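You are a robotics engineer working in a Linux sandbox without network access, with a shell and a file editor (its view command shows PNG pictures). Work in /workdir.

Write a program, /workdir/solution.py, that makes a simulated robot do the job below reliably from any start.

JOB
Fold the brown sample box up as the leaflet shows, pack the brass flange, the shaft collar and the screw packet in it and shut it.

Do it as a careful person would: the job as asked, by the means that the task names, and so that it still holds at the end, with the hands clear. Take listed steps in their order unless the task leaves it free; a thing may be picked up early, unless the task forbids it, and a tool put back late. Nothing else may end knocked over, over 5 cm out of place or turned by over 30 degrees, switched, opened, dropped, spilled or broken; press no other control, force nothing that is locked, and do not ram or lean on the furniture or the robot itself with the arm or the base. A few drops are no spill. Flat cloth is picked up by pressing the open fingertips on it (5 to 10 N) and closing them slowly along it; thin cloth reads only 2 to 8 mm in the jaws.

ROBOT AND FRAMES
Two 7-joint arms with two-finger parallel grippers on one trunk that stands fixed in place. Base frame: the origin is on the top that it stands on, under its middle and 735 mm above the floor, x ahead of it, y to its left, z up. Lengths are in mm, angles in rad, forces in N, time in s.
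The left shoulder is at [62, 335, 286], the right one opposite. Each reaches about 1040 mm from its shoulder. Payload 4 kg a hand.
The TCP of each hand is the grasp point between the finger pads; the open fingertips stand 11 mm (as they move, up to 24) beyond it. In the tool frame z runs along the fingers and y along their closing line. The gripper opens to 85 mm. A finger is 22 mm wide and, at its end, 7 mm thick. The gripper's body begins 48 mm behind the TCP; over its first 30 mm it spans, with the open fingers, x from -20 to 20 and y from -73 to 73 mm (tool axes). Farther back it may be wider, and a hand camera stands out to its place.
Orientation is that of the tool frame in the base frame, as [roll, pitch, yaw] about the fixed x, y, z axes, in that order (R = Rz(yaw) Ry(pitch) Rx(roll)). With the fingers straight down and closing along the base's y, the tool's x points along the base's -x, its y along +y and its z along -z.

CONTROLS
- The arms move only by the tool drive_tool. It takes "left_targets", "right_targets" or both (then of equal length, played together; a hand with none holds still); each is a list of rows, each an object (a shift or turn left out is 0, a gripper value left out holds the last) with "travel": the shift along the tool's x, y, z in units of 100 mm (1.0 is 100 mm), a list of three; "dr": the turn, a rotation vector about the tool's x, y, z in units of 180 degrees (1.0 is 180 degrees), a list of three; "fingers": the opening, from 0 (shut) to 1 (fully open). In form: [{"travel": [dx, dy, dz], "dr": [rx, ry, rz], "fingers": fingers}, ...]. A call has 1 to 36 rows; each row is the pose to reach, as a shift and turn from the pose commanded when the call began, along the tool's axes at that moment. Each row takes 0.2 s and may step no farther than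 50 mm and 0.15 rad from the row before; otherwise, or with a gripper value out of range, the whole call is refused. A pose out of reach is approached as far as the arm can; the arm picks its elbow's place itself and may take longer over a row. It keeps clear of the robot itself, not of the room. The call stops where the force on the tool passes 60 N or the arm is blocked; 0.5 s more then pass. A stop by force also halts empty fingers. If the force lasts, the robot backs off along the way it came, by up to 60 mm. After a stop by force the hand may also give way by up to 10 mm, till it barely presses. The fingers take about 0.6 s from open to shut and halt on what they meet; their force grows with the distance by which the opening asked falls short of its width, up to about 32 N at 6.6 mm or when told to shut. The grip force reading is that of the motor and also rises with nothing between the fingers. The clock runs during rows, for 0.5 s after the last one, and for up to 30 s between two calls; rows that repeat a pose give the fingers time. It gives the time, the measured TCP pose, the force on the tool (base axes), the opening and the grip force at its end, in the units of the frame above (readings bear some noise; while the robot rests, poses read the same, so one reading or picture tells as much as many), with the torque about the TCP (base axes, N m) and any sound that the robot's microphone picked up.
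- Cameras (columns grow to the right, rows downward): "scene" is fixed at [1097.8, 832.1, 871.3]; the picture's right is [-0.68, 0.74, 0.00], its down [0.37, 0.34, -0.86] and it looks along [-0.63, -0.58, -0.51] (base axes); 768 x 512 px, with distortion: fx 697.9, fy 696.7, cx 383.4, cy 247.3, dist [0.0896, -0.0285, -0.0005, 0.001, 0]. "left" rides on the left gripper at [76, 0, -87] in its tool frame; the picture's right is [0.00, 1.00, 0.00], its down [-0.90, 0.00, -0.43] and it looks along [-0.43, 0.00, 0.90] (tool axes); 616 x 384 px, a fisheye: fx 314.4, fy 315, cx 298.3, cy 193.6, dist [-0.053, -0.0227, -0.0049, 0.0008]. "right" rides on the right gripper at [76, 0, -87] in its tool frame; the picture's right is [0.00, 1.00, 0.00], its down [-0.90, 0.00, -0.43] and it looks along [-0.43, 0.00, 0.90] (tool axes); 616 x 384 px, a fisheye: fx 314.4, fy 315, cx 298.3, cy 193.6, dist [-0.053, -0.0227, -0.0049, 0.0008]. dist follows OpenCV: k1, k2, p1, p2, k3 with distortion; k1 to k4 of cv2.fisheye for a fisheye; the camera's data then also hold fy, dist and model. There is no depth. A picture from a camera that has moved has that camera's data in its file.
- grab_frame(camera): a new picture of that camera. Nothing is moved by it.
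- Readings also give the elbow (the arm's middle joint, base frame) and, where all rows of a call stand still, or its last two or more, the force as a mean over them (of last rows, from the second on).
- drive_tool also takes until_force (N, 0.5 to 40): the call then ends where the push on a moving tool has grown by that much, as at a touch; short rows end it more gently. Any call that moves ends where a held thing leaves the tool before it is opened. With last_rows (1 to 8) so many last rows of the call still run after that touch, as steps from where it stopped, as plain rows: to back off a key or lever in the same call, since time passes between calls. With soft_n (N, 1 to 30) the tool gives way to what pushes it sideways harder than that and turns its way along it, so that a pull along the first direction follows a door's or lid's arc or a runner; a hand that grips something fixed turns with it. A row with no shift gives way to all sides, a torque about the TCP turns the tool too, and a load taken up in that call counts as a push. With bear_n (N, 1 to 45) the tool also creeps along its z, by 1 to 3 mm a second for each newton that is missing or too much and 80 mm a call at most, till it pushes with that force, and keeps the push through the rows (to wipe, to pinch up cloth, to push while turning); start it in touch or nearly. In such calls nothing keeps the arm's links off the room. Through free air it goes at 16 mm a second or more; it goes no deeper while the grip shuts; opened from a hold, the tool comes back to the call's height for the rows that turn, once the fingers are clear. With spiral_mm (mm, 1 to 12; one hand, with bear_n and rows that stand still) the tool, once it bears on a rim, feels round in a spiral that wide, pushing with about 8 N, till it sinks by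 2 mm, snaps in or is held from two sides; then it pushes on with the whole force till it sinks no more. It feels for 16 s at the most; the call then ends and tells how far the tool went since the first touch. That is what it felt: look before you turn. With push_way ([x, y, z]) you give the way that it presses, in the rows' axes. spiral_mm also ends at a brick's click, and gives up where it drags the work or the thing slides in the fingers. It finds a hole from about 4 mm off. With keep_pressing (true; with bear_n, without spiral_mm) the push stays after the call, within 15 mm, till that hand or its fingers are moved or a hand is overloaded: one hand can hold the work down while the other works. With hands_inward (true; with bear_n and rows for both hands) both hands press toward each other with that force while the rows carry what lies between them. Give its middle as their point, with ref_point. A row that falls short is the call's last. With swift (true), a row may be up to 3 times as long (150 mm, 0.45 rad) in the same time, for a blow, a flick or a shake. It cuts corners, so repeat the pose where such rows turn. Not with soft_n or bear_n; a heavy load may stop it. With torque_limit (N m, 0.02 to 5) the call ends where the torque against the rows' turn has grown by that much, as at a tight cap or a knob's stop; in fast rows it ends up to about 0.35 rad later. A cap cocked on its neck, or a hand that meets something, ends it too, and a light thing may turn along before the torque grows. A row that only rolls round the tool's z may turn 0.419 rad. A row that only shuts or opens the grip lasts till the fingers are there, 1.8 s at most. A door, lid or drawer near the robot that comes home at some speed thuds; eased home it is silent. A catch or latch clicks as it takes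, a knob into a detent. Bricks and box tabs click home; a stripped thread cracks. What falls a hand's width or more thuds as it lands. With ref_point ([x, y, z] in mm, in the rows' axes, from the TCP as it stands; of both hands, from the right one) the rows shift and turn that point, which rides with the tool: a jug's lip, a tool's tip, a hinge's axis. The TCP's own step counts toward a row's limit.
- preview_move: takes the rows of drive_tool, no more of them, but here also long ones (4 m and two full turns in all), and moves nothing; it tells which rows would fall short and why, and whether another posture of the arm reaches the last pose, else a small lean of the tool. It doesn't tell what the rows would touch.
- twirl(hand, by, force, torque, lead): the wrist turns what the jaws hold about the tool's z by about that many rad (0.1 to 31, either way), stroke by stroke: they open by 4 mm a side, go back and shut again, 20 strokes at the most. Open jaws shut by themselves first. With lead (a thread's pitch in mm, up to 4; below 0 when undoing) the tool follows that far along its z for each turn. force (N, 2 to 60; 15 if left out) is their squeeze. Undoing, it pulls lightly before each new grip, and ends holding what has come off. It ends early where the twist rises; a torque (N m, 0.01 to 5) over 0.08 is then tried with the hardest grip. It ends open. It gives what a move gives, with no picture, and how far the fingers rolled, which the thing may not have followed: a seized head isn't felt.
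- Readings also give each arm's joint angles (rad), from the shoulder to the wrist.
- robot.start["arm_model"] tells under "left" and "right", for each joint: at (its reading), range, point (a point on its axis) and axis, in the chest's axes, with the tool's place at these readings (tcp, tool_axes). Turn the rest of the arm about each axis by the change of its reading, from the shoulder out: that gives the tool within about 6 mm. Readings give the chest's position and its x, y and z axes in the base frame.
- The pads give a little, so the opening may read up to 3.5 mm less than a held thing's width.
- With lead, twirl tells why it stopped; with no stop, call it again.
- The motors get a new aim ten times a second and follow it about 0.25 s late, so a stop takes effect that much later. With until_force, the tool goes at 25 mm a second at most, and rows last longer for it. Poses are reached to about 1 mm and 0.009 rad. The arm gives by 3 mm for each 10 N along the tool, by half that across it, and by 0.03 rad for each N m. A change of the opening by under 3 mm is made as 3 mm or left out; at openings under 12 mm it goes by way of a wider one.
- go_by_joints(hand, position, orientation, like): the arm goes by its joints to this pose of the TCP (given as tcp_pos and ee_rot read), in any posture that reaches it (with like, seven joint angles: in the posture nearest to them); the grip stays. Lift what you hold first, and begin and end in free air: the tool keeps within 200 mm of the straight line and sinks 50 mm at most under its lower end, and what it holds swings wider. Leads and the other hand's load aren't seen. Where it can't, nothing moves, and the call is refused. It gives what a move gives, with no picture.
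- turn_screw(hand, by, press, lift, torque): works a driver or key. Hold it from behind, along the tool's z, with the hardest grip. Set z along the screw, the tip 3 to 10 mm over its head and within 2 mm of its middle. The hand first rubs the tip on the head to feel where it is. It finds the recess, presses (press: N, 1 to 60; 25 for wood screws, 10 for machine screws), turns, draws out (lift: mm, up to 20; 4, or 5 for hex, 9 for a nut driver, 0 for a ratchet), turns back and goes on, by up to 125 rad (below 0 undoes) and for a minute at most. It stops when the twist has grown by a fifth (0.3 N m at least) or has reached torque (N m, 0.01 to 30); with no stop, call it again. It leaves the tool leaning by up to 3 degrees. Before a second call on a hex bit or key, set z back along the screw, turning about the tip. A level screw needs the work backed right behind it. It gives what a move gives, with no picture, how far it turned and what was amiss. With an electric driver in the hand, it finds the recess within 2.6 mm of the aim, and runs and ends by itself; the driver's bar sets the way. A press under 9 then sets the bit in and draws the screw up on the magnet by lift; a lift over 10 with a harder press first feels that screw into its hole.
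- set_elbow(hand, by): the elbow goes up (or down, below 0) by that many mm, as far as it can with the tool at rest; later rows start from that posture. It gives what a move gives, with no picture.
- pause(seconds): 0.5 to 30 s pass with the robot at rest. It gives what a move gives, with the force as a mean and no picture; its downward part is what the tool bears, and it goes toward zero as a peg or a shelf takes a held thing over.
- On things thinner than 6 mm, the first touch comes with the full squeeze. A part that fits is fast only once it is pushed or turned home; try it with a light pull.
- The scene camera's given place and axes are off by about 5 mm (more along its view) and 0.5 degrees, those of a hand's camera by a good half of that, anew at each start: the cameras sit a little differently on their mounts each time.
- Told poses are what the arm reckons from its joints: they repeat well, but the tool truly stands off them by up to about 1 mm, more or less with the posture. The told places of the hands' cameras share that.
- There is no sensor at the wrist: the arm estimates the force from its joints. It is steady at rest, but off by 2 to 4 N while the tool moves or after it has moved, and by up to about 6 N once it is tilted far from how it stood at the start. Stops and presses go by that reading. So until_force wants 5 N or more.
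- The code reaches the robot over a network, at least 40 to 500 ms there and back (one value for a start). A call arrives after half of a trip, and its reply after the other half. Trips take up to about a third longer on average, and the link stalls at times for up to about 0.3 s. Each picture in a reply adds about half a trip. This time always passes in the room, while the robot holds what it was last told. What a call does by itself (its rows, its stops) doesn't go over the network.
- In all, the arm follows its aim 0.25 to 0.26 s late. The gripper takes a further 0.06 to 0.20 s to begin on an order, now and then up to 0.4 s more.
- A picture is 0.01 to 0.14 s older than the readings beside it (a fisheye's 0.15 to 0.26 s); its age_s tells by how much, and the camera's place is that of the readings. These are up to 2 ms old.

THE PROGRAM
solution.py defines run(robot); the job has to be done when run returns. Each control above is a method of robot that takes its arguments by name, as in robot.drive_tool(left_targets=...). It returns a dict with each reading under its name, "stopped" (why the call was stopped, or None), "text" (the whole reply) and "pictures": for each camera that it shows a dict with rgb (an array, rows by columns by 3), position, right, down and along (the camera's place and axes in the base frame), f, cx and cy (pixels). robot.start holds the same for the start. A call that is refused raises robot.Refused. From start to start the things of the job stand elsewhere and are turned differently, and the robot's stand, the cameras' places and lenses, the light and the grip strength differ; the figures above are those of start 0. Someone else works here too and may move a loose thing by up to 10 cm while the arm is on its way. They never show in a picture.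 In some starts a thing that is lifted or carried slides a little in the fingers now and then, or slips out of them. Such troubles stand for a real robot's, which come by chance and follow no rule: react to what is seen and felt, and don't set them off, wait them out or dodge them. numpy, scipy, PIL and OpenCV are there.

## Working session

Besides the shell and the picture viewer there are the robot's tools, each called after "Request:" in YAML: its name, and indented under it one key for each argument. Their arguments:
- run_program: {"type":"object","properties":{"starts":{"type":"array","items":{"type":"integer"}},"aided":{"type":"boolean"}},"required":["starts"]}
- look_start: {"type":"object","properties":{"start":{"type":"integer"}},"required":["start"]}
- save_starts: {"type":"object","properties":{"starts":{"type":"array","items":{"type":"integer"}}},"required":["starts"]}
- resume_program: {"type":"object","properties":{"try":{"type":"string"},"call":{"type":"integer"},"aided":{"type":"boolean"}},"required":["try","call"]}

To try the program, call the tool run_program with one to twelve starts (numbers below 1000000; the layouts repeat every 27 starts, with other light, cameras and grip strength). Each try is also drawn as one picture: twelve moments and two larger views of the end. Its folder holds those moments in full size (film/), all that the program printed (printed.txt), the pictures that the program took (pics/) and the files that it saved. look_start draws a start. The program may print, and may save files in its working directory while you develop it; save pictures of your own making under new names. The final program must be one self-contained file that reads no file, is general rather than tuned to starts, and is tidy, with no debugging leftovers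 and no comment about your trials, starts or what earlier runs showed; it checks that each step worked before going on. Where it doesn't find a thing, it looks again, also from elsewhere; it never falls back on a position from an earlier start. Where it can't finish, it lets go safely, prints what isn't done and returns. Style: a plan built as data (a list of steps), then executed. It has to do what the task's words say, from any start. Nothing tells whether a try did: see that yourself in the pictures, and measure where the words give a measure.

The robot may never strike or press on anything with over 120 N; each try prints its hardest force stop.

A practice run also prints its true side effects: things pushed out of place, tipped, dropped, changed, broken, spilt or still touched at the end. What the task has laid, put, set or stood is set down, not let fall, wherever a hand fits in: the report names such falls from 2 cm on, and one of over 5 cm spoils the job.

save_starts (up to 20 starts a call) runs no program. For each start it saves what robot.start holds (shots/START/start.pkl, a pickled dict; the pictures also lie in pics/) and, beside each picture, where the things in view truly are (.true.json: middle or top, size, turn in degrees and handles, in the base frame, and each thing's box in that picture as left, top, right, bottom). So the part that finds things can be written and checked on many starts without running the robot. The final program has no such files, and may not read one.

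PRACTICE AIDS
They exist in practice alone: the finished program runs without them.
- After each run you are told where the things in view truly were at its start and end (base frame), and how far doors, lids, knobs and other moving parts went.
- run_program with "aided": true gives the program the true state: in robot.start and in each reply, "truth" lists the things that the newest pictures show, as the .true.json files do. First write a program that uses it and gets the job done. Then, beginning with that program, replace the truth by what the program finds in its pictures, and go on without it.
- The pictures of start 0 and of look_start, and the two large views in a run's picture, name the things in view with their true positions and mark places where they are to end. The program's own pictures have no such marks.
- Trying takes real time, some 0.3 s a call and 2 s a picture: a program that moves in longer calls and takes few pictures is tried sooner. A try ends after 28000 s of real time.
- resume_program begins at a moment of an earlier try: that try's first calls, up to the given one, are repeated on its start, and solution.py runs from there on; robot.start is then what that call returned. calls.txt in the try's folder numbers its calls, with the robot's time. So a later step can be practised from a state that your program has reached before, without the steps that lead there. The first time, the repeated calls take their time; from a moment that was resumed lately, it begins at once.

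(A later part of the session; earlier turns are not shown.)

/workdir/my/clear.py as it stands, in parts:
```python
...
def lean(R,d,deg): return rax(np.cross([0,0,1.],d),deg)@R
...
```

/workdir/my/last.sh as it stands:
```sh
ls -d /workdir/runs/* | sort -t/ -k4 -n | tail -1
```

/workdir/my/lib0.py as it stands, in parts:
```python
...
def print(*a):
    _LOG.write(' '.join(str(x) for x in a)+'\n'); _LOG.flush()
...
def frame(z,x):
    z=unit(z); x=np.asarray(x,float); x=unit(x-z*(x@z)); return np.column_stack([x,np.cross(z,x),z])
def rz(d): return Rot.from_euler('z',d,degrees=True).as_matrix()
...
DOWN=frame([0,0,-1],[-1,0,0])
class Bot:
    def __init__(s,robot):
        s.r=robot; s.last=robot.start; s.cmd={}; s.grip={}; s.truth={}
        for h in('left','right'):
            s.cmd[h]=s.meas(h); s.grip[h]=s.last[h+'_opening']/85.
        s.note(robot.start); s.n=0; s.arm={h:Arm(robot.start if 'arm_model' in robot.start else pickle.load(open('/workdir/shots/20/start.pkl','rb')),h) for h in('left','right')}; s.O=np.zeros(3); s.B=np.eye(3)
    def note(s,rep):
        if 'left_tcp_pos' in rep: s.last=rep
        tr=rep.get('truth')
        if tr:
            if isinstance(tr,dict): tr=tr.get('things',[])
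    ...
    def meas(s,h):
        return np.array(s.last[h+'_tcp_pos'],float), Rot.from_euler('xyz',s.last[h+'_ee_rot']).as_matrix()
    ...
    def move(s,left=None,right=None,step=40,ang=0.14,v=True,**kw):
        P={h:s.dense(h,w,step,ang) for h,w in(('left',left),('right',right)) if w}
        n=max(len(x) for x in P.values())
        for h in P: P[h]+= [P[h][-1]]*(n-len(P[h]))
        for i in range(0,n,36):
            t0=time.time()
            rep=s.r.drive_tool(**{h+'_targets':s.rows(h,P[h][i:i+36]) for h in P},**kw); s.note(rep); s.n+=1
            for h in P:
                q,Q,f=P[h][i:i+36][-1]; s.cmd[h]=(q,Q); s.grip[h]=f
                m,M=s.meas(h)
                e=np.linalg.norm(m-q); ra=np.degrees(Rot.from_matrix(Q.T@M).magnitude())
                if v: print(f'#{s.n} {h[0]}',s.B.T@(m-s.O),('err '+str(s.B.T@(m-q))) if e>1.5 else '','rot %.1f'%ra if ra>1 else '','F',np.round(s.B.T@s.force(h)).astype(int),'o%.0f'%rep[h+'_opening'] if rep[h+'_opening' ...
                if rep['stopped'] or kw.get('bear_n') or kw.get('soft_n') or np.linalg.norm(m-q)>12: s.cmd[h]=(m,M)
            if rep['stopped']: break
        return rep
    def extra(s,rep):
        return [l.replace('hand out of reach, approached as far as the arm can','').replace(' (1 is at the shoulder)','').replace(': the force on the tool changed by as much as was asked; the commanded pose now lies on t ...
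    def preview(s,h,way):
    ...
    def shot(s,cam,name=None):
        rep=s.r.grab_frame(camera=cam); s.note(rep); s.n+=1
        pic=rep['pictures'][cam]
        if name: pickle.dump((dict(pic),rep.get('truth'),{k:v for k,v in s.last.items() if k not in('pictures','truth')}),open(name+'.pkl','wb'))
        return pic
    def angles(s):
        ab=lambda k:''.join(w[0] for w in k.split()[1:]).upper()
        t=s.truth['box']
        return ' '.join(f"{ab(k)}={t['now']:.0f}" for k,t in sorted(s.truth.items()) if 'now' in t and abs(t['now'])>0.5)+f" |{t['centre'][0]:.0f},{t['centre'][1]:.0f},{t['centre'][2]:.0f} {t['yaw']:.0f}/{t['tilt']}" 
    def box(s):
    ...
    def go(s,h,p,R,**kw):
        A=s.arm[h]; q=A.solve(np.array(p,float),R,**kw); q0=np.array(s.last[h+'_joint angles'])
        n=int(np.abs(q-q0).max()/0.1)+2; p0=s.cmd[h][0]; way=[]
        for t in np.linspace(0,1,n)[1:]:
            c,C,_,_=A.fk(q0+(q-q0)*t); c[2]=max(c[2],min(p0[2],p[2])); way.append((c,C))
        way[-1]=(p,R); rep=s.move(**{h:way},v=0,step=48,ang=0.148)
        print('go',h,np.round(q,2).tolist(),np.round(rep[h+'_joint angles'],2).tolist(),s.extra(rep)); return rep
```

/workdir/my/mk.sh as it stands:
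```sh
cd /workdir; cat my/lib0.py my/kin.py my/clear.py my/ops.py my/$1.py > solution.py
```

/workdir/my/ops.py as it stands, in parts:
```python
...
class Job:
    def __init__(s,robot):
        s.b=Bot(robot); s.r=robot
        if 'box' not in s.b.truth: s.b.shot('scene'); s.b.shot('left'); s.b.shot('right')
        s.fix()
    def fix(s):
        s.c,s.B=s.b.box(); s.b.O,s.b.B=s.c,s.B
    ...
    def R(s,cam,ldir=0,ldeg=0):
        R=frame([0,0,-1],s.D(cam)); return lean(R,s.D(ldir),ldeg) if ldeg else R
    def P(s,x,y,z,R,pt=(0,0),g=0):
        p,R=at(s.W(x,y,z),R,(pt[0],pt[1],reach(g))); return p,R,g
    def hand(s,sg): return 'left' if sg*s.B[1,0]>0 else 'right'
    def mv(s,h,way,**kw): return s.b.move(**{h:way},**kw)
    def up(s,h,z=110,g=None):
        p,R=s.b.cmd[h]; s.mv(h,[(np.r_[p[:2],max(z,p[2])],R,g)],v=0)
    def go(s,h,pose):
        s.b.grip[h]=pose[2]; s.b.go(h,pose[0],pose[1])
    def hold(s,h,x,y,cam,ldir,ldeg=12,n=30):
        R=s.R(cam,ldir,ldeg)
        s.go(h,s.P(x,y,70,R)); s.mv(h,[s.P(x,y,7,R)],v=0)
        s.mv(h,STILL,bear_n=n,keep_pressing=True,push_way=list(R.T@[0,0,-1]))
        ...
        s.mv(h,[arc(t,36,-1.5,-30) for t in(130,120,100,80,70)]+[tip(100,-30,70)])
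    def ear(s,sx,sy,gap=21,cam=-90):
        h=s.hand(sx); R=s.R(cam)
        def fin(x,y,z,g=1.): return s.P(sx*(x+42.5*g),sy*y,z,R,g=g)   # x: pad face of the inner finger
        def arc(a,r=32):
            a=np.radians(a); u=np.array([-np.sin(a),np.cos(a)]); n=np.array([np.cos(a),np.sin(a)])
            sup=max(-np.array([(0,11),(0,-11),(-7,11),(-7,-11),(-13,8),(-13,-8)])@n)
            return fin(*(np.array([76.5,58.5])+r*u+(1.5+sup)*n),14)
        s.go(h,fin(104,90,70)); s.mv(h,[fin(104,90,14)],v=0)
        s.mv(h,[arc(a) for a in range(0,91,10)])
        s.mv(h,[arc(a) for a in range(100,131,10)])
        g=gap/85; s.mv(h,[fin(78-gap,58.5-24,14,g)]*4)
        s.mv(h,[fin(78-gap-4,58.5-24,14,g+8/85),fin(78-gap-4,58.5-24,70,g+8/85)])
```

View /workdir/my/a.png

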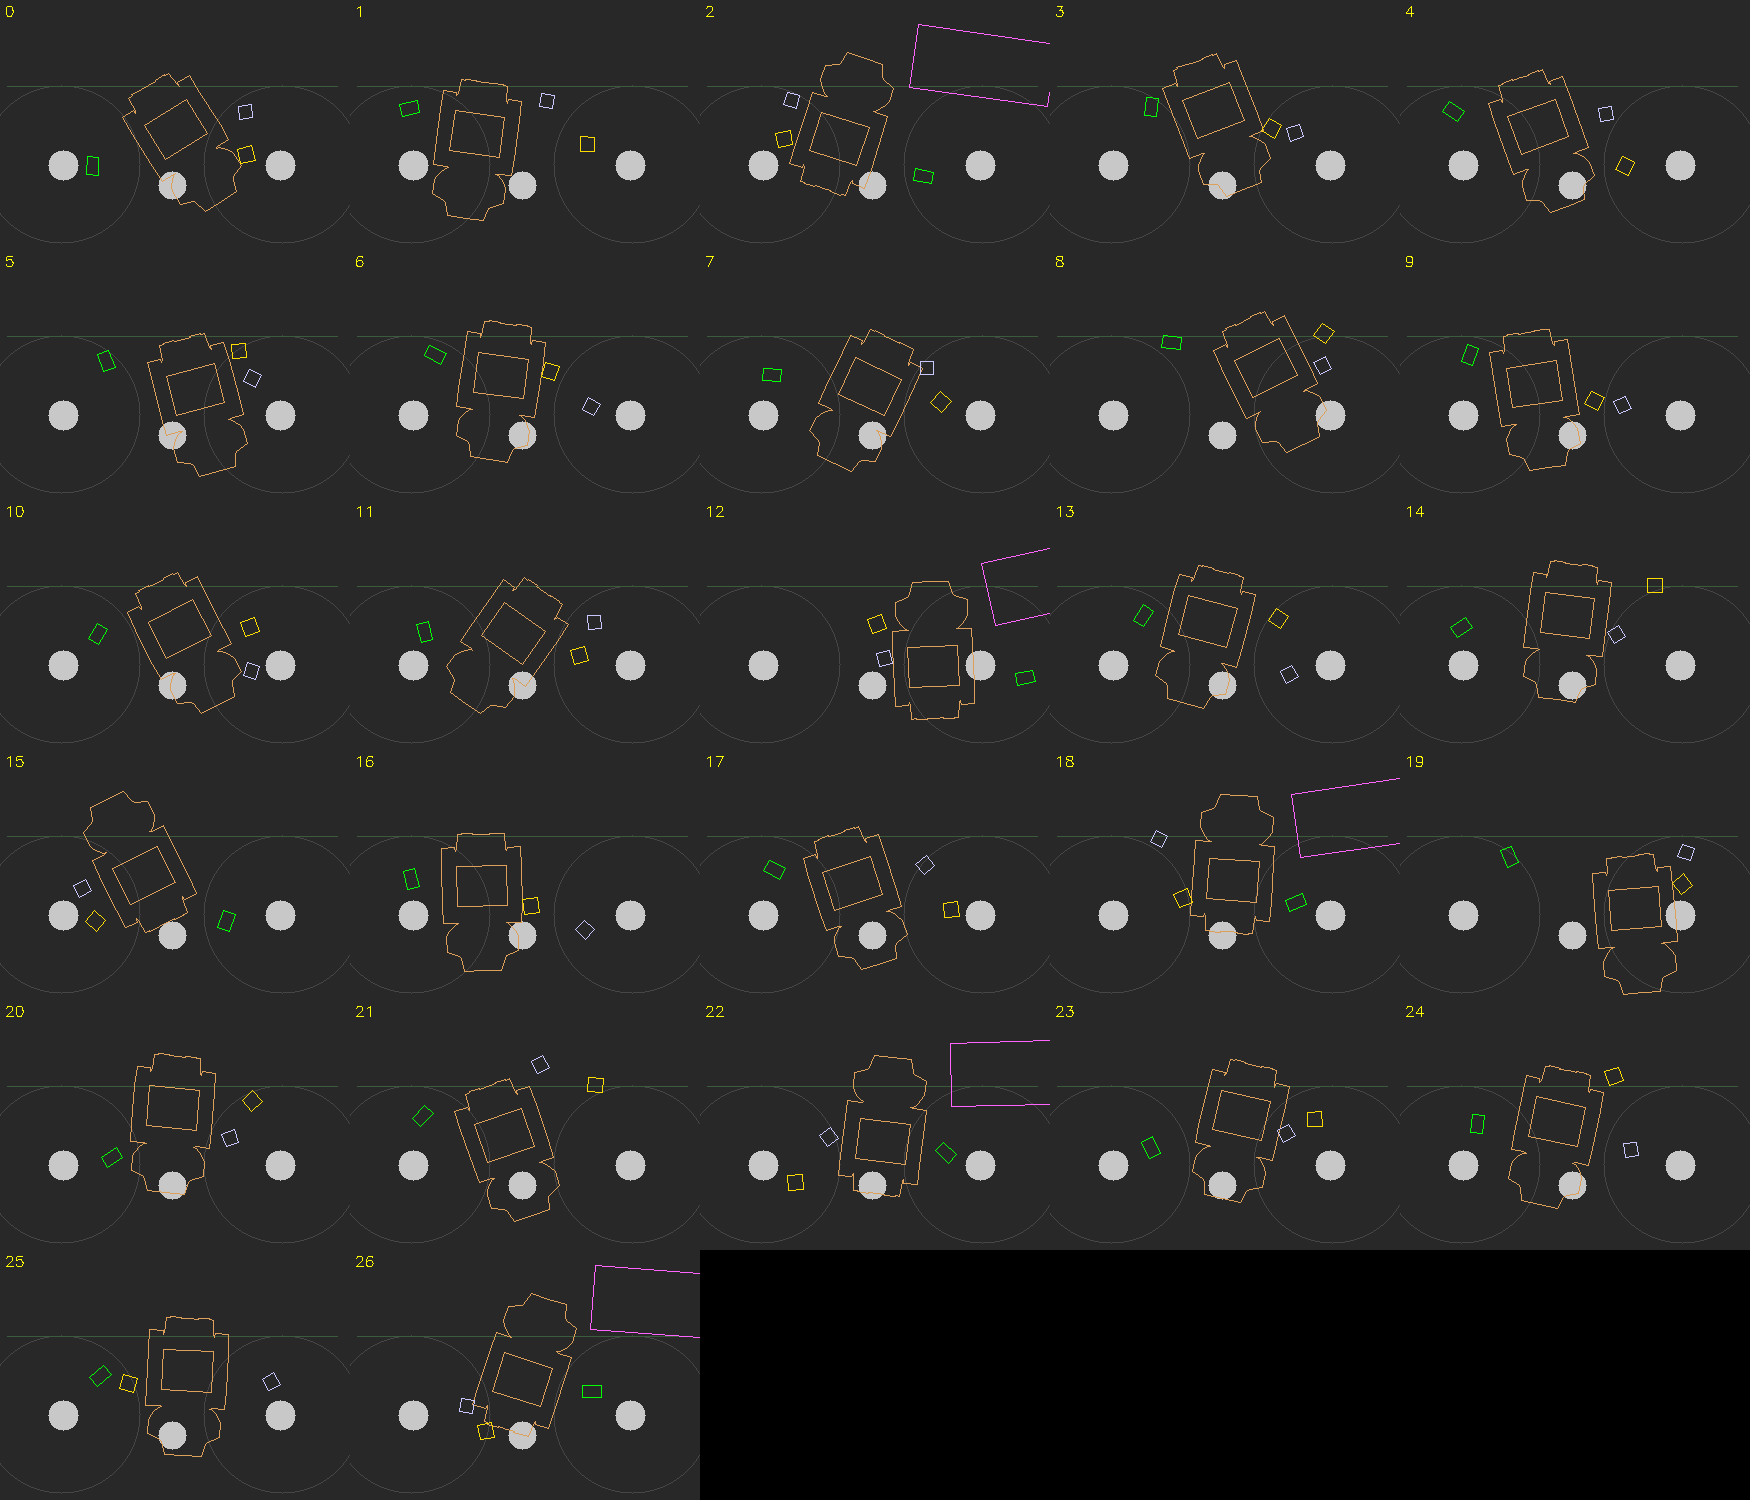

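```bash
cd /workdir; python3 - <<'EOF'
s=open('my/lib0.py').read()
s=s.replace("""class Bot:
    def __init__(s,robot):
        s.r=robot;""","""class Count:
    def __init__(s,r): s._r=r; s.n=0; s.start=r.start; s.Refused=r.Refused
    def __getattr__(s,k):
        f=getattr(s._r,k)
        def g(**kw): s.n+=1; return f(**kw)
        return g
class Bot:
    def __init__(s,robot):
        s.r=Count(robot);""")
s=s.replace("f'#{s.n} {h[0]}'","f'#{s.r.n+BASE} {h[0]}'")
s=s.replace("way[-1]=(p,R); rep=s.move(**{h:way},v=0,step=48,ang=0.148)","way[-1]=(p,R); rep=s.move(**{h:way},v=0,step=48,ang=0.148)\n        if np.linalg.norm(s.meas(h)[0]-s.cmd[h][0])>1.5:\n            s.cmd[h]=s.meas(h); rep=s.move(**{h:[(p,R)]},v=0)")
s=s.replace("if v: print(","if v or rep['stopped'] or s.extra(rep): print(")
s=s.replace("DOWN=","BASE=0\nDOWN=")
open('my/lib0.py','w').write(s)
s=open('my/ops.py').read()
s=s.replace("s.b=Bot(robot); s.r=robot","s.b=Bot(robot); s.r=s.b.r")
i=s.index("    def ear(")
s=s[:i]+'''    def ear(s,sx,sy,gap=21,cam=-90,ld=0,z=10):
        h=s.hand(sx); R=s.R(cam,-90,ld); G=.5
        def fin(x,y,z,g=G): return s.P(sx*(x+42.5*g),sy*y,z,R,g=g)   # x: pad face of the inner finger
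        def arc(a,r=32):
            a=np.radians(a); u=np.array([-np.sin(a),np.cos(a)]); n=np.array([np.cos(a),np.sin(a)])
            sup=max(-np.array([(0,11),(0,-11),(-7,11),(-7,-11),(-13,8),(-13,-8)])@n)
            return fin(*(np.array([76.5,58.5])+r*u+(1.5+sup)*n),z)
        s.go(h,fin(102,90,70)); s.mv(h,[fin(102,90,z)],v=0)
        s.mv(h,[arc(a) for a in range(0,41,10)])
        s.mv(h,[arc(a) for a in range(50,131,10)])
        g=gap/85; s.mv(h,[fin(78-gap,58.5-24,z,g)]*4)
        s.mv(h,[fin(78-gap-4,58.5-24,z,g+8/85),fin(78-gap-4,58.5-24,70,g+8/85)])
'''
open('my/ops.py','w').write(s)
EOF
cat > my/e11.py <<'EOF'
BASE=30
def run(robot):
    j=Job(robot); b=j.b
    j.ear(-1,-1); b.shot('right'); j.ear(-1,1,ld=10); b.shot('right')
    j.go('right',j.P(-128,-20,100,j.R(180)))
    j.up('left'); j.go('left',j.P(128,-20,100,j.R(0))); j.fix()
    j.hold('right',-30,0,180,180,15); b.shot('left')
    j.ear(1,1,ld=10); b.shot('left'); j.ear(1,-1); b.shot('left')
EOF
sh my/mk.sh e11; sed -n 27,34p runs/015_start20/calls.txt
```

```text
27 82.7 s drive_tool
28 85.7 s drive_tool
29 101.6 s pause
30 103.8 s drive_tool
31 108.5 s drive_tool
32 109.9 s drive_tool
33 112.8 s drive_tool
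34 114.6 s drive_tool
```

Request:
resume_program:
  try: "015_start20"
  call: 30
  aided: true

```text
start 20: the program ran to its end; ended at 186 s after 37 calls; force stops 1, the hardest at 60 N; side effects: sample box is still touched; picture: runs/016_start20/film.png
truly, at the start (base frame, mm): brown sample box middle [234.0, -3.0, 2.0], turned 85.0 degrees; brass flange middle [256.0, -243.0, 9.0], turned 132.0 degrees; brown sample box inside top [232.0, -3.0, 3.0], turned 85.0 degrees; shaft collar middle [142.0, -176.0, 9.0], turned -160.0 degrees; screw packet middle [85.0, 182.0, 9.0], turned 123.0 degrees; brown sample box right front ear middle [329.0, 87.0, 2.0], turned to -0.0 degrees (shut 90.0, open 0.0); brown sample box inner wall middle [369.0, -16.0, 2.0], turned to -0.0 degrees (shut 90.0, open 0.0); brown sample box wall top middle [344.0, -13.0, 2.0], turned to -0.0 degrees (shut 90.0, open 0.0); brown sample box front wall middle [318.0, -11.0, 2.0], turned to -0.0 degrees (shut 90.0, open 0.0); brown sample box right side middle [243.0, 95.0, 2.0], turned to -0.0 degrees (shut 90.0, open 0.0); brown sample box left front ear middle [311.0, -110.0, 2.0], turned to -0.0 degrees (shut 90.0, open 0.0); brown sample box right back ear middle [160.0, 103.0, 2.0], turned to 0.0 degrees (shut 90.0, open 0.0); brown sample box left side middle [225.0, -102.0, 2.0], turned to -0.0 degrees (shut 90.0, open 0.0); brown sample box back wall middle [150.0, 4.0, 2.0], turned to -0.0 degrees (shut 90.0, open 0.0); brown sample box left back ear middle [142.0, -94.0, 2.0], turned to 0.0 degrees (shut 90.0, open 0.0); brown sample box right lid wing middle [77.0, 100.0, 2.0], turned to 0.0 degrees (shut 90.0, open 0.0)
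truly, at the end (base frame, mm): brown sample box middle [231.0, 34.0, 1.0], turned 70.0 degrees; brass flange middle [256.0, -243.0, 9.0], turned 132.0 degrees; brown sample box inside top [229.0, 35.0, 3.0], turned 70.0 degrees; shaft collar middle [142.0, -176.0, 9.0], turned -160.0 degrees; screw packet middle [107.0, 213.0, 9.0], turned 161.0 degrees; brown sample box left side middle [204.0, -40.0, 24.0], turned to 84.9 degrees (shut 90.0, open 0.0); brown sample box right side middle [257.0, 109.0, 24.0], turned to 81.5 degrees (shut 90.0, open 0.0); brown sample box back wall middle [151.0, 62.0, 2.0], turned to 0.1 degrees (shut 90.0, open 0.0); brown sample box left back ear middle [125.0, -15.0, 23.0], turned to -7.2 degrees (shut 90.0, open 0.0); brown sample box left front ear middle [287.0, -66.0, 24.0], turned to 6.7 degrees (shut 90.0, open 0.0); brown sample box front wall middle [310.0, 6.0, 2.0], turned to 0.0 degrees (shut 90.0, open 0.0); brown sample box right front ear middle [339.0, 81.0, 24.0], turned to -1.2 degrees (shut 90.0, open 0.0); brown sample box right back ear middle [179.0, 138.0, 24.0], turned to -1.3 degrees (shut 90.0, open 0.0); brown sample box wall top middle [335.0, -3.0, 2.0], turned to -0.2 degrees (shut 90.0, open 0.0); brown sample box inner wall middle [359.0, -11.0, 2.0], turned to 0.5 degrees (shut 90.0, open 0.0); brown sample box lid middle [77.0, 89.0, 2.0], turned to 0.0 degrees (shut 90.0, open 0.0)
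truly, parts that move: brown sample box right front ear turns from 90 (shut) to 0 (open) degrees: -0 at the start, -5.3 to 1.9 on the way, -1.2 at the end; brown sample box inner wall turns from 90 (shut) to 0 (open) degrees: -0 at the start, -0 to 5 on the way, 0.5 at the end; brown sample box wall top turns from 90 (shut) to 0 (open) degrees: -0 at the start, -0.5 to 6 on the way, -0.2 at the end; brown sample box front wall turns from 90 (shut) to 0 (open) degrees: -0 at the start, -15 to 0.2 on the way, 0 at the end; brown sample box right side turns from 90 (shut) to 0 (open) degrees: -0 at the start, -0 to 137 on the way, 81.5 at the end; brown sample box left front ear turns from 90 (shut) to 0 (open) degrees: -0 at the start, -18.7 to 26.7 on the way, 6.7 at the end; brown sample box right back ear turns from 90 (shut) to 0 (open) degrees: 0 at the start, -5.3 to 2.7 on the way, -1.3 at the end; brown sample box left side turns from 90 (shut) to 0 (open) degrees: -0 at the start, -0 to 142.6 on the way, 84.9 at the end
```

```bash
cd /workdir; grep -v '^go' $(sh my/last.sh)/log.txt | cut -c1-220; tail -3 $(sh my/last.sh)/calls.txt | cut -c1-200; ls $(sh my/last.sh)/pics | grep png
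```

```text
#33 r [-94.1 -94.3  31.7] err [-4.2 -0.6  0.5]  F [-10  -2   3] o42   BW=1 FW=-2 LBE=-7 LFE=24 LS=98 RBE=-1 RFE=-1 RS=82 |233,-3,2 85/1
#34 r [-73.1 -59.1  35.6] err [ -6.3 -13.6   4.4] rot 2.3 F [-16 -27  12] o44   BW=4 FW=-15 IW=5 LBE=-7 LFE=27 LS=120 RFE=-1 RS=70 WT=6 |215,7,6 82/4
#35 r [-61.7 -25.1  32.3] err [ 5.8  9.4 -1.1] rot 1.8 F [-6 -8  8] o33 c19  BW=1 FW=-3 IW=2 LBE=-7 LFE=6 LS=125 RFE=-1 RS=69 |203,11,2 76/1
#36 r [-61.5 -20.8  81.3] err [  6.   13.7 -11.5] rot 2.5 F [1 0 0] o29 c7 ['stopped in row 3 (right hand): the held thing left the tool; the commanded pose is now the measured one'] LBE=-7 LFE=10 LS=85 RFE=-1 RS=69 |202
#40 r [-91.   90.2  31.3]   F [-4 -1 -1] o43   LBE=-7 LFE=10 LS=98 RFE=-1 RS=69 |203,10,1 76/0
#41 r [-73.2  77.1  31.9] err [-6.3 35.3  1.1]  F [-4  0  4] o44 c20 ['stops so far: 1, the hardest at 60 N', 'stopped in row 6 (left hand): the force on the tool passed its limit at 60 N (the readings are from after the
#42 r [-66.9  30.3  32.8]   F [-2 -1  2] o20 c15 ['stops so far: 1, the hardest at 60 N'] IW=1 LBE=-7 LFE=7 LS=97 RFE=-1 RS=69 |216,30,2 81/0
#43 r [-66.5  30.4  92.1]   F [-2 -2  0] o30 c3 ['stops so far: 1, the hardest at 60 N'] IW=1 LBE=-7 LFE=7 LS=85 RFE=-1 RS=69 |216,36,2 82/0
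#45 r [-127.3  -20.3  124. ]   F [2 0 0]   ['stops so far: 1, the hardest at 60 N'] IW=1 LBE=-7 LFE=7 LS=85 RFE=-1 RS=69 |216,36,2 82/0
#46 l [ 35.8  20.6 110.7] err [1.1 1.4 0.7]  F [ 1 -2 -2]   ['stops so far: 1, the hardest at 60 N'] IW=1 LBE=-7 LFE=7 LS=85 RFE=-1 RS=69 |216,36,2 82/0
#47 l [128.7 -18.2 124.3] err [0.7 1.8 0.3]  F [0 0 2]   ['stops so far: 1, the hardest at 60 N'] IW=1 LBE=-7 LFE=7 LS=85 RFE=-1 RS=69 |216,36,2 82/0
#48 l [127.5 -20.2 124.8]   F [1 0 1]   ['stops so far: 1, the hardest at 60 N'] IW=1 LBE=-7 LFE=7 LS=85 RFE=-1 RS=69 |216,36,2 82/0
#49 r [-35.3   0.2  92. ] err [ 0.9  0.2 -1.2]  F [ 0 -1  1]   ['stops so far: 1, the hardest at 60 N'] IW=1 LBE=-7 LFE=7 LS=85 RFE=-1 RS=69 |216,36,2 82/0
#50 r [-36.   -0.7  93.9]   F [1 0 1]   ['stops so far: 1, the hardest at 60 N'] IW=1 LBE=-7 LFE=7 LS=85 RFE=-1 RS=69 |216,36,2 82/0
#51 r [-36.1  -0.3  29.9]   F [1 0 1]   ['stops so far: 1, the hardest at 60 N'] IW=1 LBE=-7 LFE=7 LS=85 RFE=-1 RS=69 |216,36,2 82/0
#52 r [-36.1  -0.5  28.3] err [ 0.1 -0.5 -1.9]  F [-6  1 29]   ['stops so far: 1, the hardest at 60 N'] IW=1 LBE=-7 LFE=7 LS=85 RFE=-1 RS=69 |216,36,1 82/0
#54 l [122.4  85.7  90.7]   F [ 0 -2 -1] o43  ['stops so far: 1, the hardest at 60 N'] IW=1 LBE=-7 LFE=7 LS=85 RFE=-1 RS=69 |216,36,1 82/0
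#55 l [122.   84.9  52.8] err [-1.3 -1.4 22. ]  F [ 2 -1  3] o44  ['left : row 2 (row 2: joint 4 at its end; short by 21.0 mm and 0.0 rad)', 'stops so far: 1, the hardest at 60 N'] BW=1 IW=1 LBE=-7 LFE=7 LS=85 RBE=-5 RFE
#56 l [89.9 89.8 30.2]   F [2 1 6] o48  ['stops so far: 1, the hardest at 60 N'] BW=1 IW=1 LBE=-7 LFE=7 LS=85 RBE=-5 RFE=-1 RS=77 |216,36,1 82/0
#57 l [67.3 47.4 31.1] err [0.4 5.6 0.3]  F [ 2 12  7] o48 c20 ['stops so far: 1, the hardest at 60 N'] IW=1 LBE=-7 LFE=7 LS=85 RBE=2 RFE=-1 RS=121 |228,36,1 74/0
#58 l [72.  39.1 33.7] err [4.5 8.7 0.7] rot 1.4 F [ 9 17 11] o44 c19 ['stops so far: 1, the hardest at 60 N'] IW=1 LBE=-7 LFE=7 LS=85 RBE=3 RFE=-1 RS=116 |233,36,2 71/0
#59 l [67.4 30.1 90.6] err [-0.1 -0.5 -1.8]  F [ 0 -2  1] o32 c8 ['stops so far: 1, the hardest at 60 N', 'stopped in row 3 (left hand): the held thing left the tool; the commanded pose is now the measured one'] IW=1 LBE
#61 l [123.3 -89.4  91.9]   F [0 0 1] o43  ['stops so far: 1, the hardest at 60 N'] IW=1 LBE=-7 LFE=7 LS=85 RFE=-1 RS=82 |232,34,1 70/0
#62 l [123.  -89.1  30.6]   F [ 1 -2  1] o43  ['stops so far: 1, the hardest at 60 N'] IW=1 LBE=-7 LFE=7 LS=85 RFE=-1 RS=82 |231,34,1 70/0
#63 l [ 90.7 -93.6  30.7]   F [ 4 -2 -1] o43  ['stops so far: 1, the hardest at 60 N'] IW=1 LBE=-7 LFE=7 LS=85 RFE=2 RS=112 |231,34,1 70/0
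#64 l [ 67.2 -46.9  32.8] err [ 0.3 -1.4  1.6]  F [ 2 -4  5] o46 c16 ['stops so far: 1, the hardest at 60 N'] LBE=-7 LFE=7 LS=85 RBE=-5 RFE=-5 RS=137 |231,34,1 70/0
#65 l [ 68.4 -35.   33.9]   F [ 4 -3  3] o22 c19 ['stops so far: 1, the hardest at 60 N'] LBE=-7 LFE=7 LS=85 RBE=-1 RFE=-1 RS=135 |231,34,1 70/0
#66 l [ 66.9 -34.   92.4]   F [ 1 -3  0] o30 c8 ['stops so far: 1, the hardest at 60 N'] LBE=-7 LFE=7 LS=85 RBE=-1 RFE=-1 RS=82 |231,34,1 70/0
65 182.8 s drive_tool
66 185.1 s drive_tool
67 185.6 s grab_frame
050_right.png
059_right.png
070_left.png
079_left.png
087_left.png
```

```bash
cd /workdir; python3 - <<'EOF'
s=open('my/lib0.py').read()
s=s.replace("'right joints allow'))]","'right joints allow','stops so far'))]")
s=s.replace("""        return ' '.join(f"{ab(k)}={t['now']:.0f}" for k,t in sorted(s.truth.items()) if 'now' in t and abs(t['now'])>0.5)+f" |{t['centre'][0]:.0f},{t['centre'][1]:.0f},{t['centre'][2]:.0f} {t['yaw']:.0f}/{t['tilt']}" ""","""        cur={ab(k):round(u['now']) for k,u in sorted(s.truth.items()) if 'now' in u}; cur['|']=f"{t['centre'][0]:.0f},{t['centre'][1]:.0f},{t['centre'][2]:.0f} {t['yaw']:.0f}/{t['tilt']}"
        old=getattr(s,'old',{}); s.old=cur
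        return ' '.join(f'{k}={v}' for k,v in cur.items() if v!=old.get(k,0))""")
s=s.replace("        print('go',h,","        if 0: print('go',h,")
s=s.replace("if rep['stopped']: break","if rep['stopped']:\n                if 'limit' in str(rep['stopped']) or 'limit' in rep['text']: raise SystemError('stop')\n                break")
open('my/lib0.py','w').write(s)
s=open('my/ops.py').read()
i=s.index("    def ear(")
s=s[:i]+'''    def ear(s,sx,sy,gap=21,cam=-90,ld=0,z=5,r=44):
        h=s.hand(sx); R=s.R(cam,-90,ld); G=.6
        def fin(x,y,z,g=G): return s.P(sx*(x+42.5*g),sy*y,z,R,g=g)   # x: pad face of the inner finger
        def arc(a):
            k=a; a=np.radians(a); u=np.array([-np.sin(a),np.cos(a)]); n=np.array([np.cos(a),np.sin(a)])
            C=np.array([(0,11),(0,-11),(-7,11),(-7,-11),(-13,8),(-13,-8)]); d=-C@n; w=np.exp(d-d.max()); c=w@C/w.sum()
            return fin(*(np.array([76.5,58.5])+(r-max(0,k-60)/10-c@u)*u+(1.5+d.max())*n),z+min(k,60)/15)
        s.go(h,fin(102,110,70)); s.mv(h,[fin(102,110,z)],v=0)
        s.mv(h,[arc(a) for a in range(0,21,10)])
        s.mv(h,[arc(a) for a in range(30,41,10)])
        s.mv(h,[arc(a) for a in range(50,131,10)])
        g=gap/85; s.mv(h,[fin(78-gap,58.5-24,10,g)]*4)
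        s.mv(h,[fin(78-gap-4,58.5-24,10,g+8/85),fin(78-gap-4,58.5-24,70,g+8/85)])
'''
open('my/ops.py','w').write(s)
s=open('my/e11.py').read()
s=s.replace("ld=10","ld=15")
open('my/e11.py','w').write(s)
EOF
cat > my/lg.sh <<'EOF'
cd /workdir; d=$(sh my/last.sh); cut -c1-230 $d/log.txt; tail -1 $d/calls.txt; ls $d/pics | grep png | tr '\n' ' '
EOF
sh my/mk.sh e11
```

```text
(no output)
```

Request:
resume_program:
  try: "015_start20"
  call: 30
  aided: true

```text
start 20: the program crashed; ended at 154 s after 26 calls; force stops 1, the hardest at 60 N; side effects: sample box is still touched; sample screws is still touched; picture: runs/017_start20/film.png
truly, at the start (base frame, mm): brown sample box middle [234.0, -3.0, 2.0], turned 85.0 degrees; brass flange middle [256.0, -243.0, 9.0], turned 132.0 degrees; brown sample box inside top [232.0, -3.0, 3.0], turned 85.0 degrees; shaft collar middle [142.0, -176.0, 9.0], turned -160.0 degrees; screw packet middle [85.0, 182.0, 9.0], turned 123.0 degrees; brown sample box right front ear middle [329.0, 87.0, 2.0], turned to -0.0 degrees (shut 90.0, open 0.0); brown sample box inner wall middle [369.0, -16.0, 2.0], turned to -0.0 degrees (shut 90.0, open 0.0); brown sample box wall top middle [344.0, -13.0, 2.0], turned to -0.0 degrees (shut 90.0, open 0.0); brown sample box front wall middle [318.0, -11.0, 2.0], turned to -0.0 degrees (shut 90.0, open 0.0); brown sample box right side middle [243.0, 95.0, 2.0], turned to -0.0 degrees (shut 90.0, open 0.0); brown sample box left front ear middle [311.0, -110.0, 2.0], turned to -0.0 degrees (shut 90.0, open 0.0); brown sample box right back ear middle [160.0, 103.0, 2.0], turned to 0.0 degrees (shut 90.0, open 0.0); brown sample box left side middle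 [225.0, -102.0, 2.0], turned to -0.0 degrees (shut 90.0, open 0.0); brown sample box back wall middle [150.0, 4.0, 2.0], turned to -0.0 degrees (shut 90.0, open 0.0); brown sample box left back ear middle [142.0, -94.0, 2.0], turned to 0.0 degrees (shut 90.0, open 0.0); brown sample box right lid wing middle [77.0, 100.0, 2.0], turned to 0.0 degrees (shut 90.0, open 0.0)
truly, at the end (base frame, mm): brown sample box middle [235.0, -3.0, 2.0], turned 86.0 degrees; brass flange middle [256.0, -243.0, 9.0], turned 132.0 degrees; shaft collar middle [142.0, -176.0, 9.0], turned -160.0 degrees; screw packet middle [145.0, 159.0, 9.0], turned 123.0 degrees; brown sample box left side middle [229.0, -81.0, 24.0], turned to 85.5 degrees (shut 90.0, open 0.0); brown sample box right back ear middle [157.0, 83.0, 24.0], turned to -0.9 degrees (shut 90.0, open 0.0); brown sample box left front ear middle [293.0, -58.0, 26.0], turned to 81.6 degrees (shut 90.0, open 0.0); brown sample box left back ear middle [170.0, -52.0, 26.0], turned to 83.1 degrees (shut 90.0, open 0.0); brown sample box right lid wing middle [76.0, 97.0, 2.0], turned to 0.0 degrees (shut 90.0, open 0.0); brown sample box front wall middle [319.0, -10.0, 2.0], turned to 0.0 degrees (shut 90.0, open 0.0); brown sample box back wall middle [151.0, 3.0, 2.0], turned to 0.1 degrees (shut 90.0, open 0.0); brown sample box right side middle [241.0, 76.0, 24.0], turned to 81.4 degrees (shut 90.0, open 0.0); brown sample box wall top middle [344.0, -11.0, 2.0], turned to -0.0 degrees (shut 90.0, open 0.0); brown sample box inner wall middle [370.0, -13.0, 2.0], turned to -0.0 degrees (shut 90.0, open 0.0); brown sample box right front ear middle [327.0, 70.0, 24.0], turned to -0.9 degrees (shut 90.0, open 0.0);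 brown sample box lid middle [72.0, 9.0, 2.0], turned to -0.1 degrees (shut 90.0, open 0.0)
truly, parts that move: brown sample box right front ear turns from 90 (shut) to 0 (open) degrees: -0 at the start, -0.9 to -0 on the way, -0.9 at the end; brown sample box inner wall turns from 90 (shut) to 0 (open) degrees: -0 at the start, -0 to -0 on the way, -0 at the end; brown sample box wall top turns from 90 (shut) to 0 (open) degrees: -0 at the start, -0 to -0 on the way, -0 at the end; brown sample box front wall turns from 90 (shut) to 0 (open) degrees: -0 at the start, -0 to -0 on the way, 0 at the end; brown sample box right side turns from 90 (shut) to 0 (open) degrees: -0 at the start, -0 to 81.5 on the way, 81.4 at the end; brown sample box left front ear turns from 90 (shut) to 0 (open) degrees: -0 at the start, -7.4 to 152.8 on the way, 81.6 at the end; brown sample box right back ear turns from 90 (shut) to 0 (open) degrees: 0 at the start, -0.9 to 0 on the way, -0.9 at the end; brown sample box left side turns from 90 (shut) to 0 (open) degrees: -0 at the start, -0 to 92.3 on the way, 85.5 at the end
Traceback (most recent call last):
  File "solution.py", line 217, in run
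    j.ear(1,1,ld=15); b.shot('left'); j.ear(1,-1); b.shot('left')
    ~~~~~^^^^^^^^^^^
  File "solution.py", line 204, in ear
    s.go(h,fin(102,110,70)); s.mv(h,[fin(102,110,z)],v=0)
                             ~~~~^^^^^^^^^^^^^^^^^^^^^^^^
  File "solution.py", line 177, in mv
    def mv(s,h,way,**kw): return s.b.move(**{h:way},**kw)
                                 ~~~~~~~~^^^^^^^^^^^^^^^^
  File "solution.py", line 64, in move
    if 'limit' in str(rep['stopped']) or 'limit' in rep['text']: raise SystemError('stop')
                                                                 ^^^^^^^^^^^^^^^^^^^^^^^^^
SystemError: stop
```

```bash
sh /workdir/my/lg.sh
```

```text
#33 r [-100.9 -108.4   25.8]   F [-2  1  0] o52   LBE=-7 LFE=21 LS=92 RBE=-1 RFE=-1 RS=82 |=233,-3,1 85/0
#34 r [ -87.2 -101.4   27.3]   F [1 0 3] o52   LFE=40 |=233,-4,1 85/0
#35 r [-72.  -46.7  28.8]   F [-1  0 -1] o52   LFE=129 LS=87
#36 r [-67.5 -34.8  32.6]   F [-2  0  0] o21   LFE=153 LS=90
#37 r [-67.4 -34.2  92.7]   F [0 1 0] o29 c21  LFE=84 LS=85
#41 r [-101.3  103.    26.3]   F [-2  1  2] o51   LBE=27 LFE=82 LS=92 |=235,-4,1 86/0
#42 r [-88.   96.7  27.7]   F [-2  0  3] o51   LBE=47
#43 r [-72.9  41.9  27.8]   F [-1 -1  0] o51 c14  LBE=133 LS=87
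#44 r [-68.8  28.5  32.6]   F [-5 -2  1] o19 c15  LBE=158 LS=91
#45 r [-67.7  28.6  92. ]   F [-1  1 -1] o29 c2  LBE=85 LS=86 RS=81
#53 r [-35.7  -0.1  28.3] err [ 0.5 -0.1 -1.9]  F [-3  3 28]    LBE=83 |=235,-3,1 86/0
#56 l [128.1 105.6  38.4] err [ 0.6  0.7 14.3]  F [-1  0  4] o53  ['stopped in row 2 (left hand): the force on the tool passed its limit at 60 N (the readings are from after the stop); the commanded pose is now the measured one'] 
56 154.0 s drive_tool
052_right.png 062_right.png 072_left.png 
```

```bash
cd /workdir; cat >> my/ops.py <<'EOF'
    def carry(s,h,name,to,ldir,ldeg,cam,cam2=None,ldir2=None):
        c=np.array(s.b.truth[name]['centre'],float); A=lambda a: rz(a)[:,0]
        R=lean(frame([0,0,-1],A(cam)),A(ldir),ldeg); Q=rz((cam2 or cam)-cam)@R; z=3+20+11*np.sin(np.radians(ldeg))
        s.go(h,(np.r_[c[:2],90],R,.8)); s.mv(h,[(np.r_[c[:2],z],R)],v=0); s.mv(h,[(None,None,0)])
        s.mv(h,[(np.r_[c[:2],90],R),(np.r_[to,90],Q),(np.r_[to,z+.5],Q)],v=0); s.mv(h,[(None,None,.8)]*3+[(np.r_[to,100],Q)])
    def front1(s,h,x,cam):
        R=s.R(cam); pt=(-11,0)
        def arc(a,r,n): a=np.radians(a); return s.P(x,-110-r*np.cos(a)+n*np.sin(a),1.5+r*np.sin(a)+n*np.cos(a),R,pt)
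        s.go(h,s.P(x,-167,70,R,pt)); s.mv(h,[s.P(x,-167,-.7,R,pt)],v=0)
        s.mv(h,[arc(0,44,-2.2)],step=3)
        s.mv(h,[arc(a,44,-2) for a in range(5,31,5)])
        s.mv(h,[arc(a,44,-2) for a in range(35,71,5)])
        s.mv(h,[arc(70,62,-2),s.P(x,-170,60,R,pt)])
EOF
cat > my/e12.py <<'EOF'
BASE=54
def run(robot):
    j=Job(robot); b=j.b
    j.carry('left','screw packet',(250,300),-57,15,-57,0)
    j.ear(1,1,ld=15); j.ear(1,-1); b.shot('left')
    j.go('left',j.P(128,-100,100,j.R(-45)))
    j.up('right'); j.fix(); j.hold('right',-45,-50,180,180,15); b.shot('left')
    print('--- front')
    R=j.R(-90); pt=(-11,0); x=45; P=lambda y,z: j.P(x,y,z,R,pt)
    j.go('left',P(-167,70)); j.mv('left',[P(-167,-.7)])
    j.mv('left',[P(-157.5,-.7)],step=3)
    for y,z in((-157,3),(-156,8),(-154,16),(-150,26),(-140,36),(-128,42)): j.mv('left',[P(y,z)],step=3)
    b.shot('left')
EOF
sh my/mk.sh e12
```

```text
(no output)
```

Request:
resume_program:
  try: "017_start20"
  call: 54
  aided: true

```text
start 20: the program crashed; ended at 172 s after 8 calls; force stops 1, the hardest at 72 N; side effects: sample box is still touched; picture: runs/018_start20/film.png
truly, at the start (base frame, mm): brown sample box middle [234.0, -3.0, 2.0], turned 85.0 degrees; brass flange middle [256.0, -243.0, 9.0], turned 132.0 degrees; brown sample box inside top [232.0, -3.0, 3.0], turned 85.0 degrees; shaft collar middle [142.0, -176.0, 9.0], turned -160.0 degrees; screw packet middle [85.0, 182.0, 9.0], turned 123.0 degrees; brown sample box right front ear middle [329.0, 87.0, 2.0], turned to -0.0 degrees (shut 90.0, open 0.0); brown sample box inner wall middle [369.0, -16.0, 2.0], turned to -0.0 degrees (shut 90.0, open 0.0); brown sample box wall top middle [344.0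, -13.0, 2.0], turned to -0.0 degrees (shut 90.0, open 0.0); brown sample box front wall middle [318.0, -11.0, 2.0], turned to -0.0 degrees (shut 90.0, open 0.0); brown sample box right side middle [243.0, 95.0, 2.0], turned to -0.0 degrees (shut 90.0, open 0.0); brown sample box left front ear middle [311.0, -110.0, 2.0], turned to -0.0 degrees (shut 90.0, open 0.0); brown sample box right back ear middle [160.0, 103.0, 2.0], turned to 0.0 degrees (shut 90.0, open 0.0); brown sample box left side middle [225.0, -102.0, 2.0], turned to -0.0 degrees (shut 90.0, open 0.0); brown sample box back wall middle [150.0, 4.0, 2.0], turned to -0.0 degrees (shut 90.0, open 0.0); brown sample box left back ear middle [142.0, -94.0, 2.0], turned to 0.0 degrees (shut 90.0, open 0.0); brown sample box right lid wing middle [77.0, 100.0, 2.0], turned to 0.0 degrees (shut 90.0, open 0.0)
truly, at the end (base frame, mm): brown sample box middle [235.0, -5.0, 2.0], turned 86.0 degrees; shaft collar middle [142.0, -176.0, 9.0], turned -160.0 degrees; screw packet middle [145.0, 131.0, 9.0], turned 138.0 degrees; brown sample box left side middle [230.0, -83.0, 24.0], turned to 85.4 degrees (shut 90.0, open 0.0); brown sample box right back ear middle [157.0, 80.0, 24.0], turned to 0.4 degrees (shut 90.0, open 0.0); brown sample box left back ear middle [171.0, -54.0, 26.0], turned to 83.1 degrees (shut 90.0, open 0.0); brown sample box left front ear middle [294.0, -60.0, 26.0], turned to 81.6 degrees (shut 90.0, open 0.0); brown sample box right lid wing middle [76.0, 94.0, 2.0], turned to 0.0 degrees (shut 90.0, open 0.0); brown sample box back wall middle [151.0, 0.0, 2.0], turned to 0.0 degrees (shut 90.0, open 0.0); brown sample box front wall middle [320.0, -11.0, 2.0], turned to 0.0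 degrees (shut 90.0, open 0.0); brown sample box right side middle [241.0, 74.0, 24.0], turned to 81.8 degrees (shut 90.0, open 0.0); brown sample box wall top middle [345.0, -13.0, 2.0], turned to -0.0 degrees (shut 90.0, open 0.0); brown sample box inner wall middle [371.0, -15.0, 2.0], turned to -0.0 degrees (shut 90.0, open 0.0); brown sample box right front ear middle [328.0, 69.0, 24.0], turned to -0.8 degrees (shut 90.0, open 0.0); brown sample box lid middle [73.0, 6.0, 2.0], turned to 0.0 degrees (shut 90.0, open 0.0); brown sample box left lid wing middle [64.0, -82.0, 2.0], turned to 0.0 degrees (shut 90.0, open 0.0)
truly, parts that move: brown sample box right front ear turns from 90 (shut) to 0 (open) degrees: -0 at the start, -0.9 to -0 on the way, -0.8 at the end; brown sample box inner wall turns from 90 (shut) to 0 (open) degrees: -0 at the start, -0 to -0 on the way, -0 at the end; brown sample box wall top turns from 90 (shut) to 0 (open) degrees: -0 at the start, -0 to -0 on the way, -0 at the end; brown sample box front wall turns from 90 (shut) to 0 (open) degrees: -0 at the start, -0 to -0 on the way, 0 at the end; brown sample box right side turns from 90 (shut) to 0 (open) degrees: -0 at the start, -0 to 84.1 on the way, 81.8 at the end; brown sample box left front ear turns from 90 (shut) to 0 (open) degrees: -0 at the start, -7.4 to 152.8 on the way, 81.6 at the end; brown sample box right back ear turns from 90 (shut) to 0 (open) degrees: 0 at the start, -0.9 to 0.4 on the way, 0.4 at the end; brown sample box left side turns from 90 (shut) to 0 (open) degrees: -0 at the start, -0 to 92.3 on the way, 85.4 at the end
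Traceback (most recent call last):
  File "solution.py", line 227, in run
    j.ear(1,1,ld=15); j.ear(1,-1); b.shot('left')
    ~~~~~^^^^^^^^^^^
  File "solution.py", line 205, in ear
    s.mv(h,[arc(a) for a in range(0,21,10)])
    ~~~~^^^^^^^^^^^^^^^^^^^^^^^^^^^^^^^^^^^^
  File "solution.py", line 177, in mv
    def mv(s,h,way,**kw): return s.b.move(**{h:way},**kw)
                                 ~~~~~~~~^^^^^^^^^^^^^^^^
  File "solution.py", line 64, in move
    if 'limit' in str(rep['stopped']) or 'limit' in rep['text']: raise SystemError('stop')
                                                                 ^^^^^^^^^^^^^^^^^^^^^^^^^
SystemError: stop
```

```bash
sh /workdir/my/lg.sh
```

```text
#57 l [171.5 161.8  26.5] err [-2.6 -0.8  0.7]  F [ 0 -1  2]    LBE=83 LFE=82 LS=86 RBE=-1 RFE=-1 RS=81 |=235,-3,1 86/0
#59 l [302.3   6.2 100.5]   F [0 0 1] o68   
#60 l [313.7  97.7 114.8] err [186.2  -7.2  25.7] rot 61.7 F [-1 -3  2] o51  ["left : row 4 (row 4: the arm would meet the robot's body; short by 6.0 mm and 0.017 rad)"] 
#62 l [130.2 105.3  33.9] err [28.8  2.1  8.5] rot 4.3 F [ 1 -1 -1] o68  ['stopped in row 2 (left hand): the force on the tool passed its limit at 72 N (the readings are from after the stop); the commanded pose is now the measured
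62 171.4 s drive_tool
073_left.png 
```

```bash
cd /workdir; python3 - <<'EOF'
s=open('my/e12.py').read()
s=s.replace("j.carry('left','screw packet',(250,300),-57,15,-57,0)","b.truth['screw packet']['centre']=[145,159,9]; j.carry('left','screw packet',(265,250),-57,15,-57,-30)")
open('my/e12.py','w').write(s)
s=open('my/lib0.py').read()
s=s.replace("        if np.linalg.norm(s.meas(h)[0]-s.cmd[h][0])>1.5:","        if 'short by' in rep['text'] and np.linalg.norm(s.meas(h)[0]-p)>5: print('GO FAILED',np.round(q,2).tolist(),rep[h+'_joint angles']); raise SystemExit\n        if np.linalg.norm(s.meas(h)[0]-s.cmd[h][0])>1.5:")
s=s.replace("raise SystemError('stop')","raise SystemExit")
open('my/lib0.py','w').write(s)
EOF
sh my/mk.sh e12
```

```text
(no output)
```

Request:
resume_program:
  try: "017_start20"
  call: 54
  aided: true

```text
start 20: the program ran to its end; ended at 217 s after 37 calls; force stops 0; side effects: sample box left front ear is still touched; picture: runs/019_start20/film.png
truly, at the start (base frame, mm): brown sample box middle [234.0, -3.0, 2.0], turned 85.0 degrees; brass flange middle [256.0, -243.0, 9.0], turned 132.0 degrees; brown sample box inside top [232.0, -3.0, 3.0], turned 85.0 degrees; shaft collar middle [142.0, -176.0, 9.0], turned -160.0 degrees; screw packet middle [85.0, 182.0, 9.0], turned 123.0 degrees; brown sample box right front ear middle [329.0, 87.0, 2.0], turned to -0.0 degrees (shut 90.0, open 0.0); brown sample box inner wall middle [369.0, -16.0, 2.0], turned to -0.0 degrees (shut 90.0, open 0.0); brown sample box wall top middle [344.0, -13.0, 2.0], turned to -0.0 degrees (shut 90.0, open 0.0); brown sample box front wall middle [318.0, -11.0, 2.0], turned to -0.0 degrees (shut 90.0, open 0.0);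 brown sample box right side middle [243.0, 95.0, 2.0], turned to -0.0 degrees (shut 90.0, open 0.0); brown sample box left front ear middle [311.0, -110.0, 2.0], turned to -0.0 degrees (shut 90.0, open 0.0); brown sample box right back ear middle [160.0, 103.0, 2.0], turned to 0.0 degrees (shut 90.0, open 0.0); brown sample box left side middle [225.0, -102.0, 2.0], turned to -0.0 degrees (shut 90.0, open 0.0); brown sample box back wall middle [150.0, 4.0, 2.0], turned to -0.0 degrees (shut 90.0, open 0.0); brown sample box left back ear middle [142.0, -94.0, 2.0], turned to 0.0 degrees (shut 90.0, open 0.0); brown sample box right lid wing middle [77.0, 100.0, 2.0], turned to 0.0 degrees (shut 90.0, open 0.0)
truly, at the end (base frame, mm): brown sample box middle [238.0, -8.0, 3.0], turned 87.0 degrees; brass flange middle [256.0, -243.0, 9.0], turned 132.0 degrees; brown sample box inside top [237.0, -8.0, 4.0], turned 87.0 degrees; shaft collar middle [142.0, -176.0, 9.0], turned -160.0 degrees; screw packet middle [267.0, 249.0, 9.0], turned 149.0 degrees; brown sample box left front ear middle [306.0, -61.0, 23.0], turned to 65.9 degrees (shut 90.0, open 0.0); brown sample box left side middle [235.0, -84.0, 25.0], turned to 91.8 degrees (shut 90.0, open 0.0); brown sample box front wall middle [322.0, -12.0, 1.0], turned to 1.1 degrees (shut 90.0, open 0.0); brown sample box inner wall middle [374.0, -15.0, 2.0], turned to 0.3 degrees (shut 90.0, open 0.0); brown sample box wall top middle [348.0, -13.0, 2.0], turned to 0.6 degrees (shut 90.0, open 0.0); brown sample box right front ear middle [303.0, 40.0, 28.0], turned to 83.7 degrees (shut 90.0, open 0.0); brown sample box left back ear middle [175.0, -55.0, 25.0], turned to 83.0 degrees (shut 90.0, open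 0.0); brown sample box right side middle [243.0, 72.0, 25.0], turned to 81.9 degrees (shut 90.0, open 0.0); brown sample box back wall middle [154.0, -4.0, 4.0], turned to -0.5 degrees (shut 90.0, open 0.0); brown sample box right back ear middle [159.0, 77.0, 26.0], turned to -1.3 degrees (shut 90.0, open 0.0); brown sample box lid middle [75.0, 1.0, 4.0], turned to 0.0 degrees (shut 90.0, open 0.0)
truly, parts that move: brown sample box right front ear turns from 90 (shut) to 0 (open) degrees: -0 at the start, -5.3 to 156.6 on the way, 83.7 at the end; brown sample box inner wall turns from 90 (shut) to 0 (open) degrees: -0 at the start, -0 to 4.4 on the way, 0.3 at the end; brown sample box wall top turns from 90 (shut) to 0 (open) degrees: -0 at the start, -0 to 5.2 on the way, 0.6 at the end; brown sample box front wall turns from 90 (shut) to 0 (open) degrees: -0 at the start, -0 to 1.4 on the way, 1.1 at the end; brown sample box right side turns from 90 (shut) to 0 (open) degrees: -0 at the start, -0 to 136.5 on the way, 81.9 at the end; brown sample box left front ear turns from 90 (shut) to 0 (open) degrees: -0 at the start, -0 to 81.6 on the way, 65.9 at the end; brown sample box right back ear turns from 90 (shut) to 0 (open) degrees: 0 at the start, -5.2 to 11.7 on the way, -1.3 at the end; brown sample box left side turns from 90 (shut) to 0 (open) degrees: -0 at the start, -0 to 91.9 on the way, 91.8 at the end
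```

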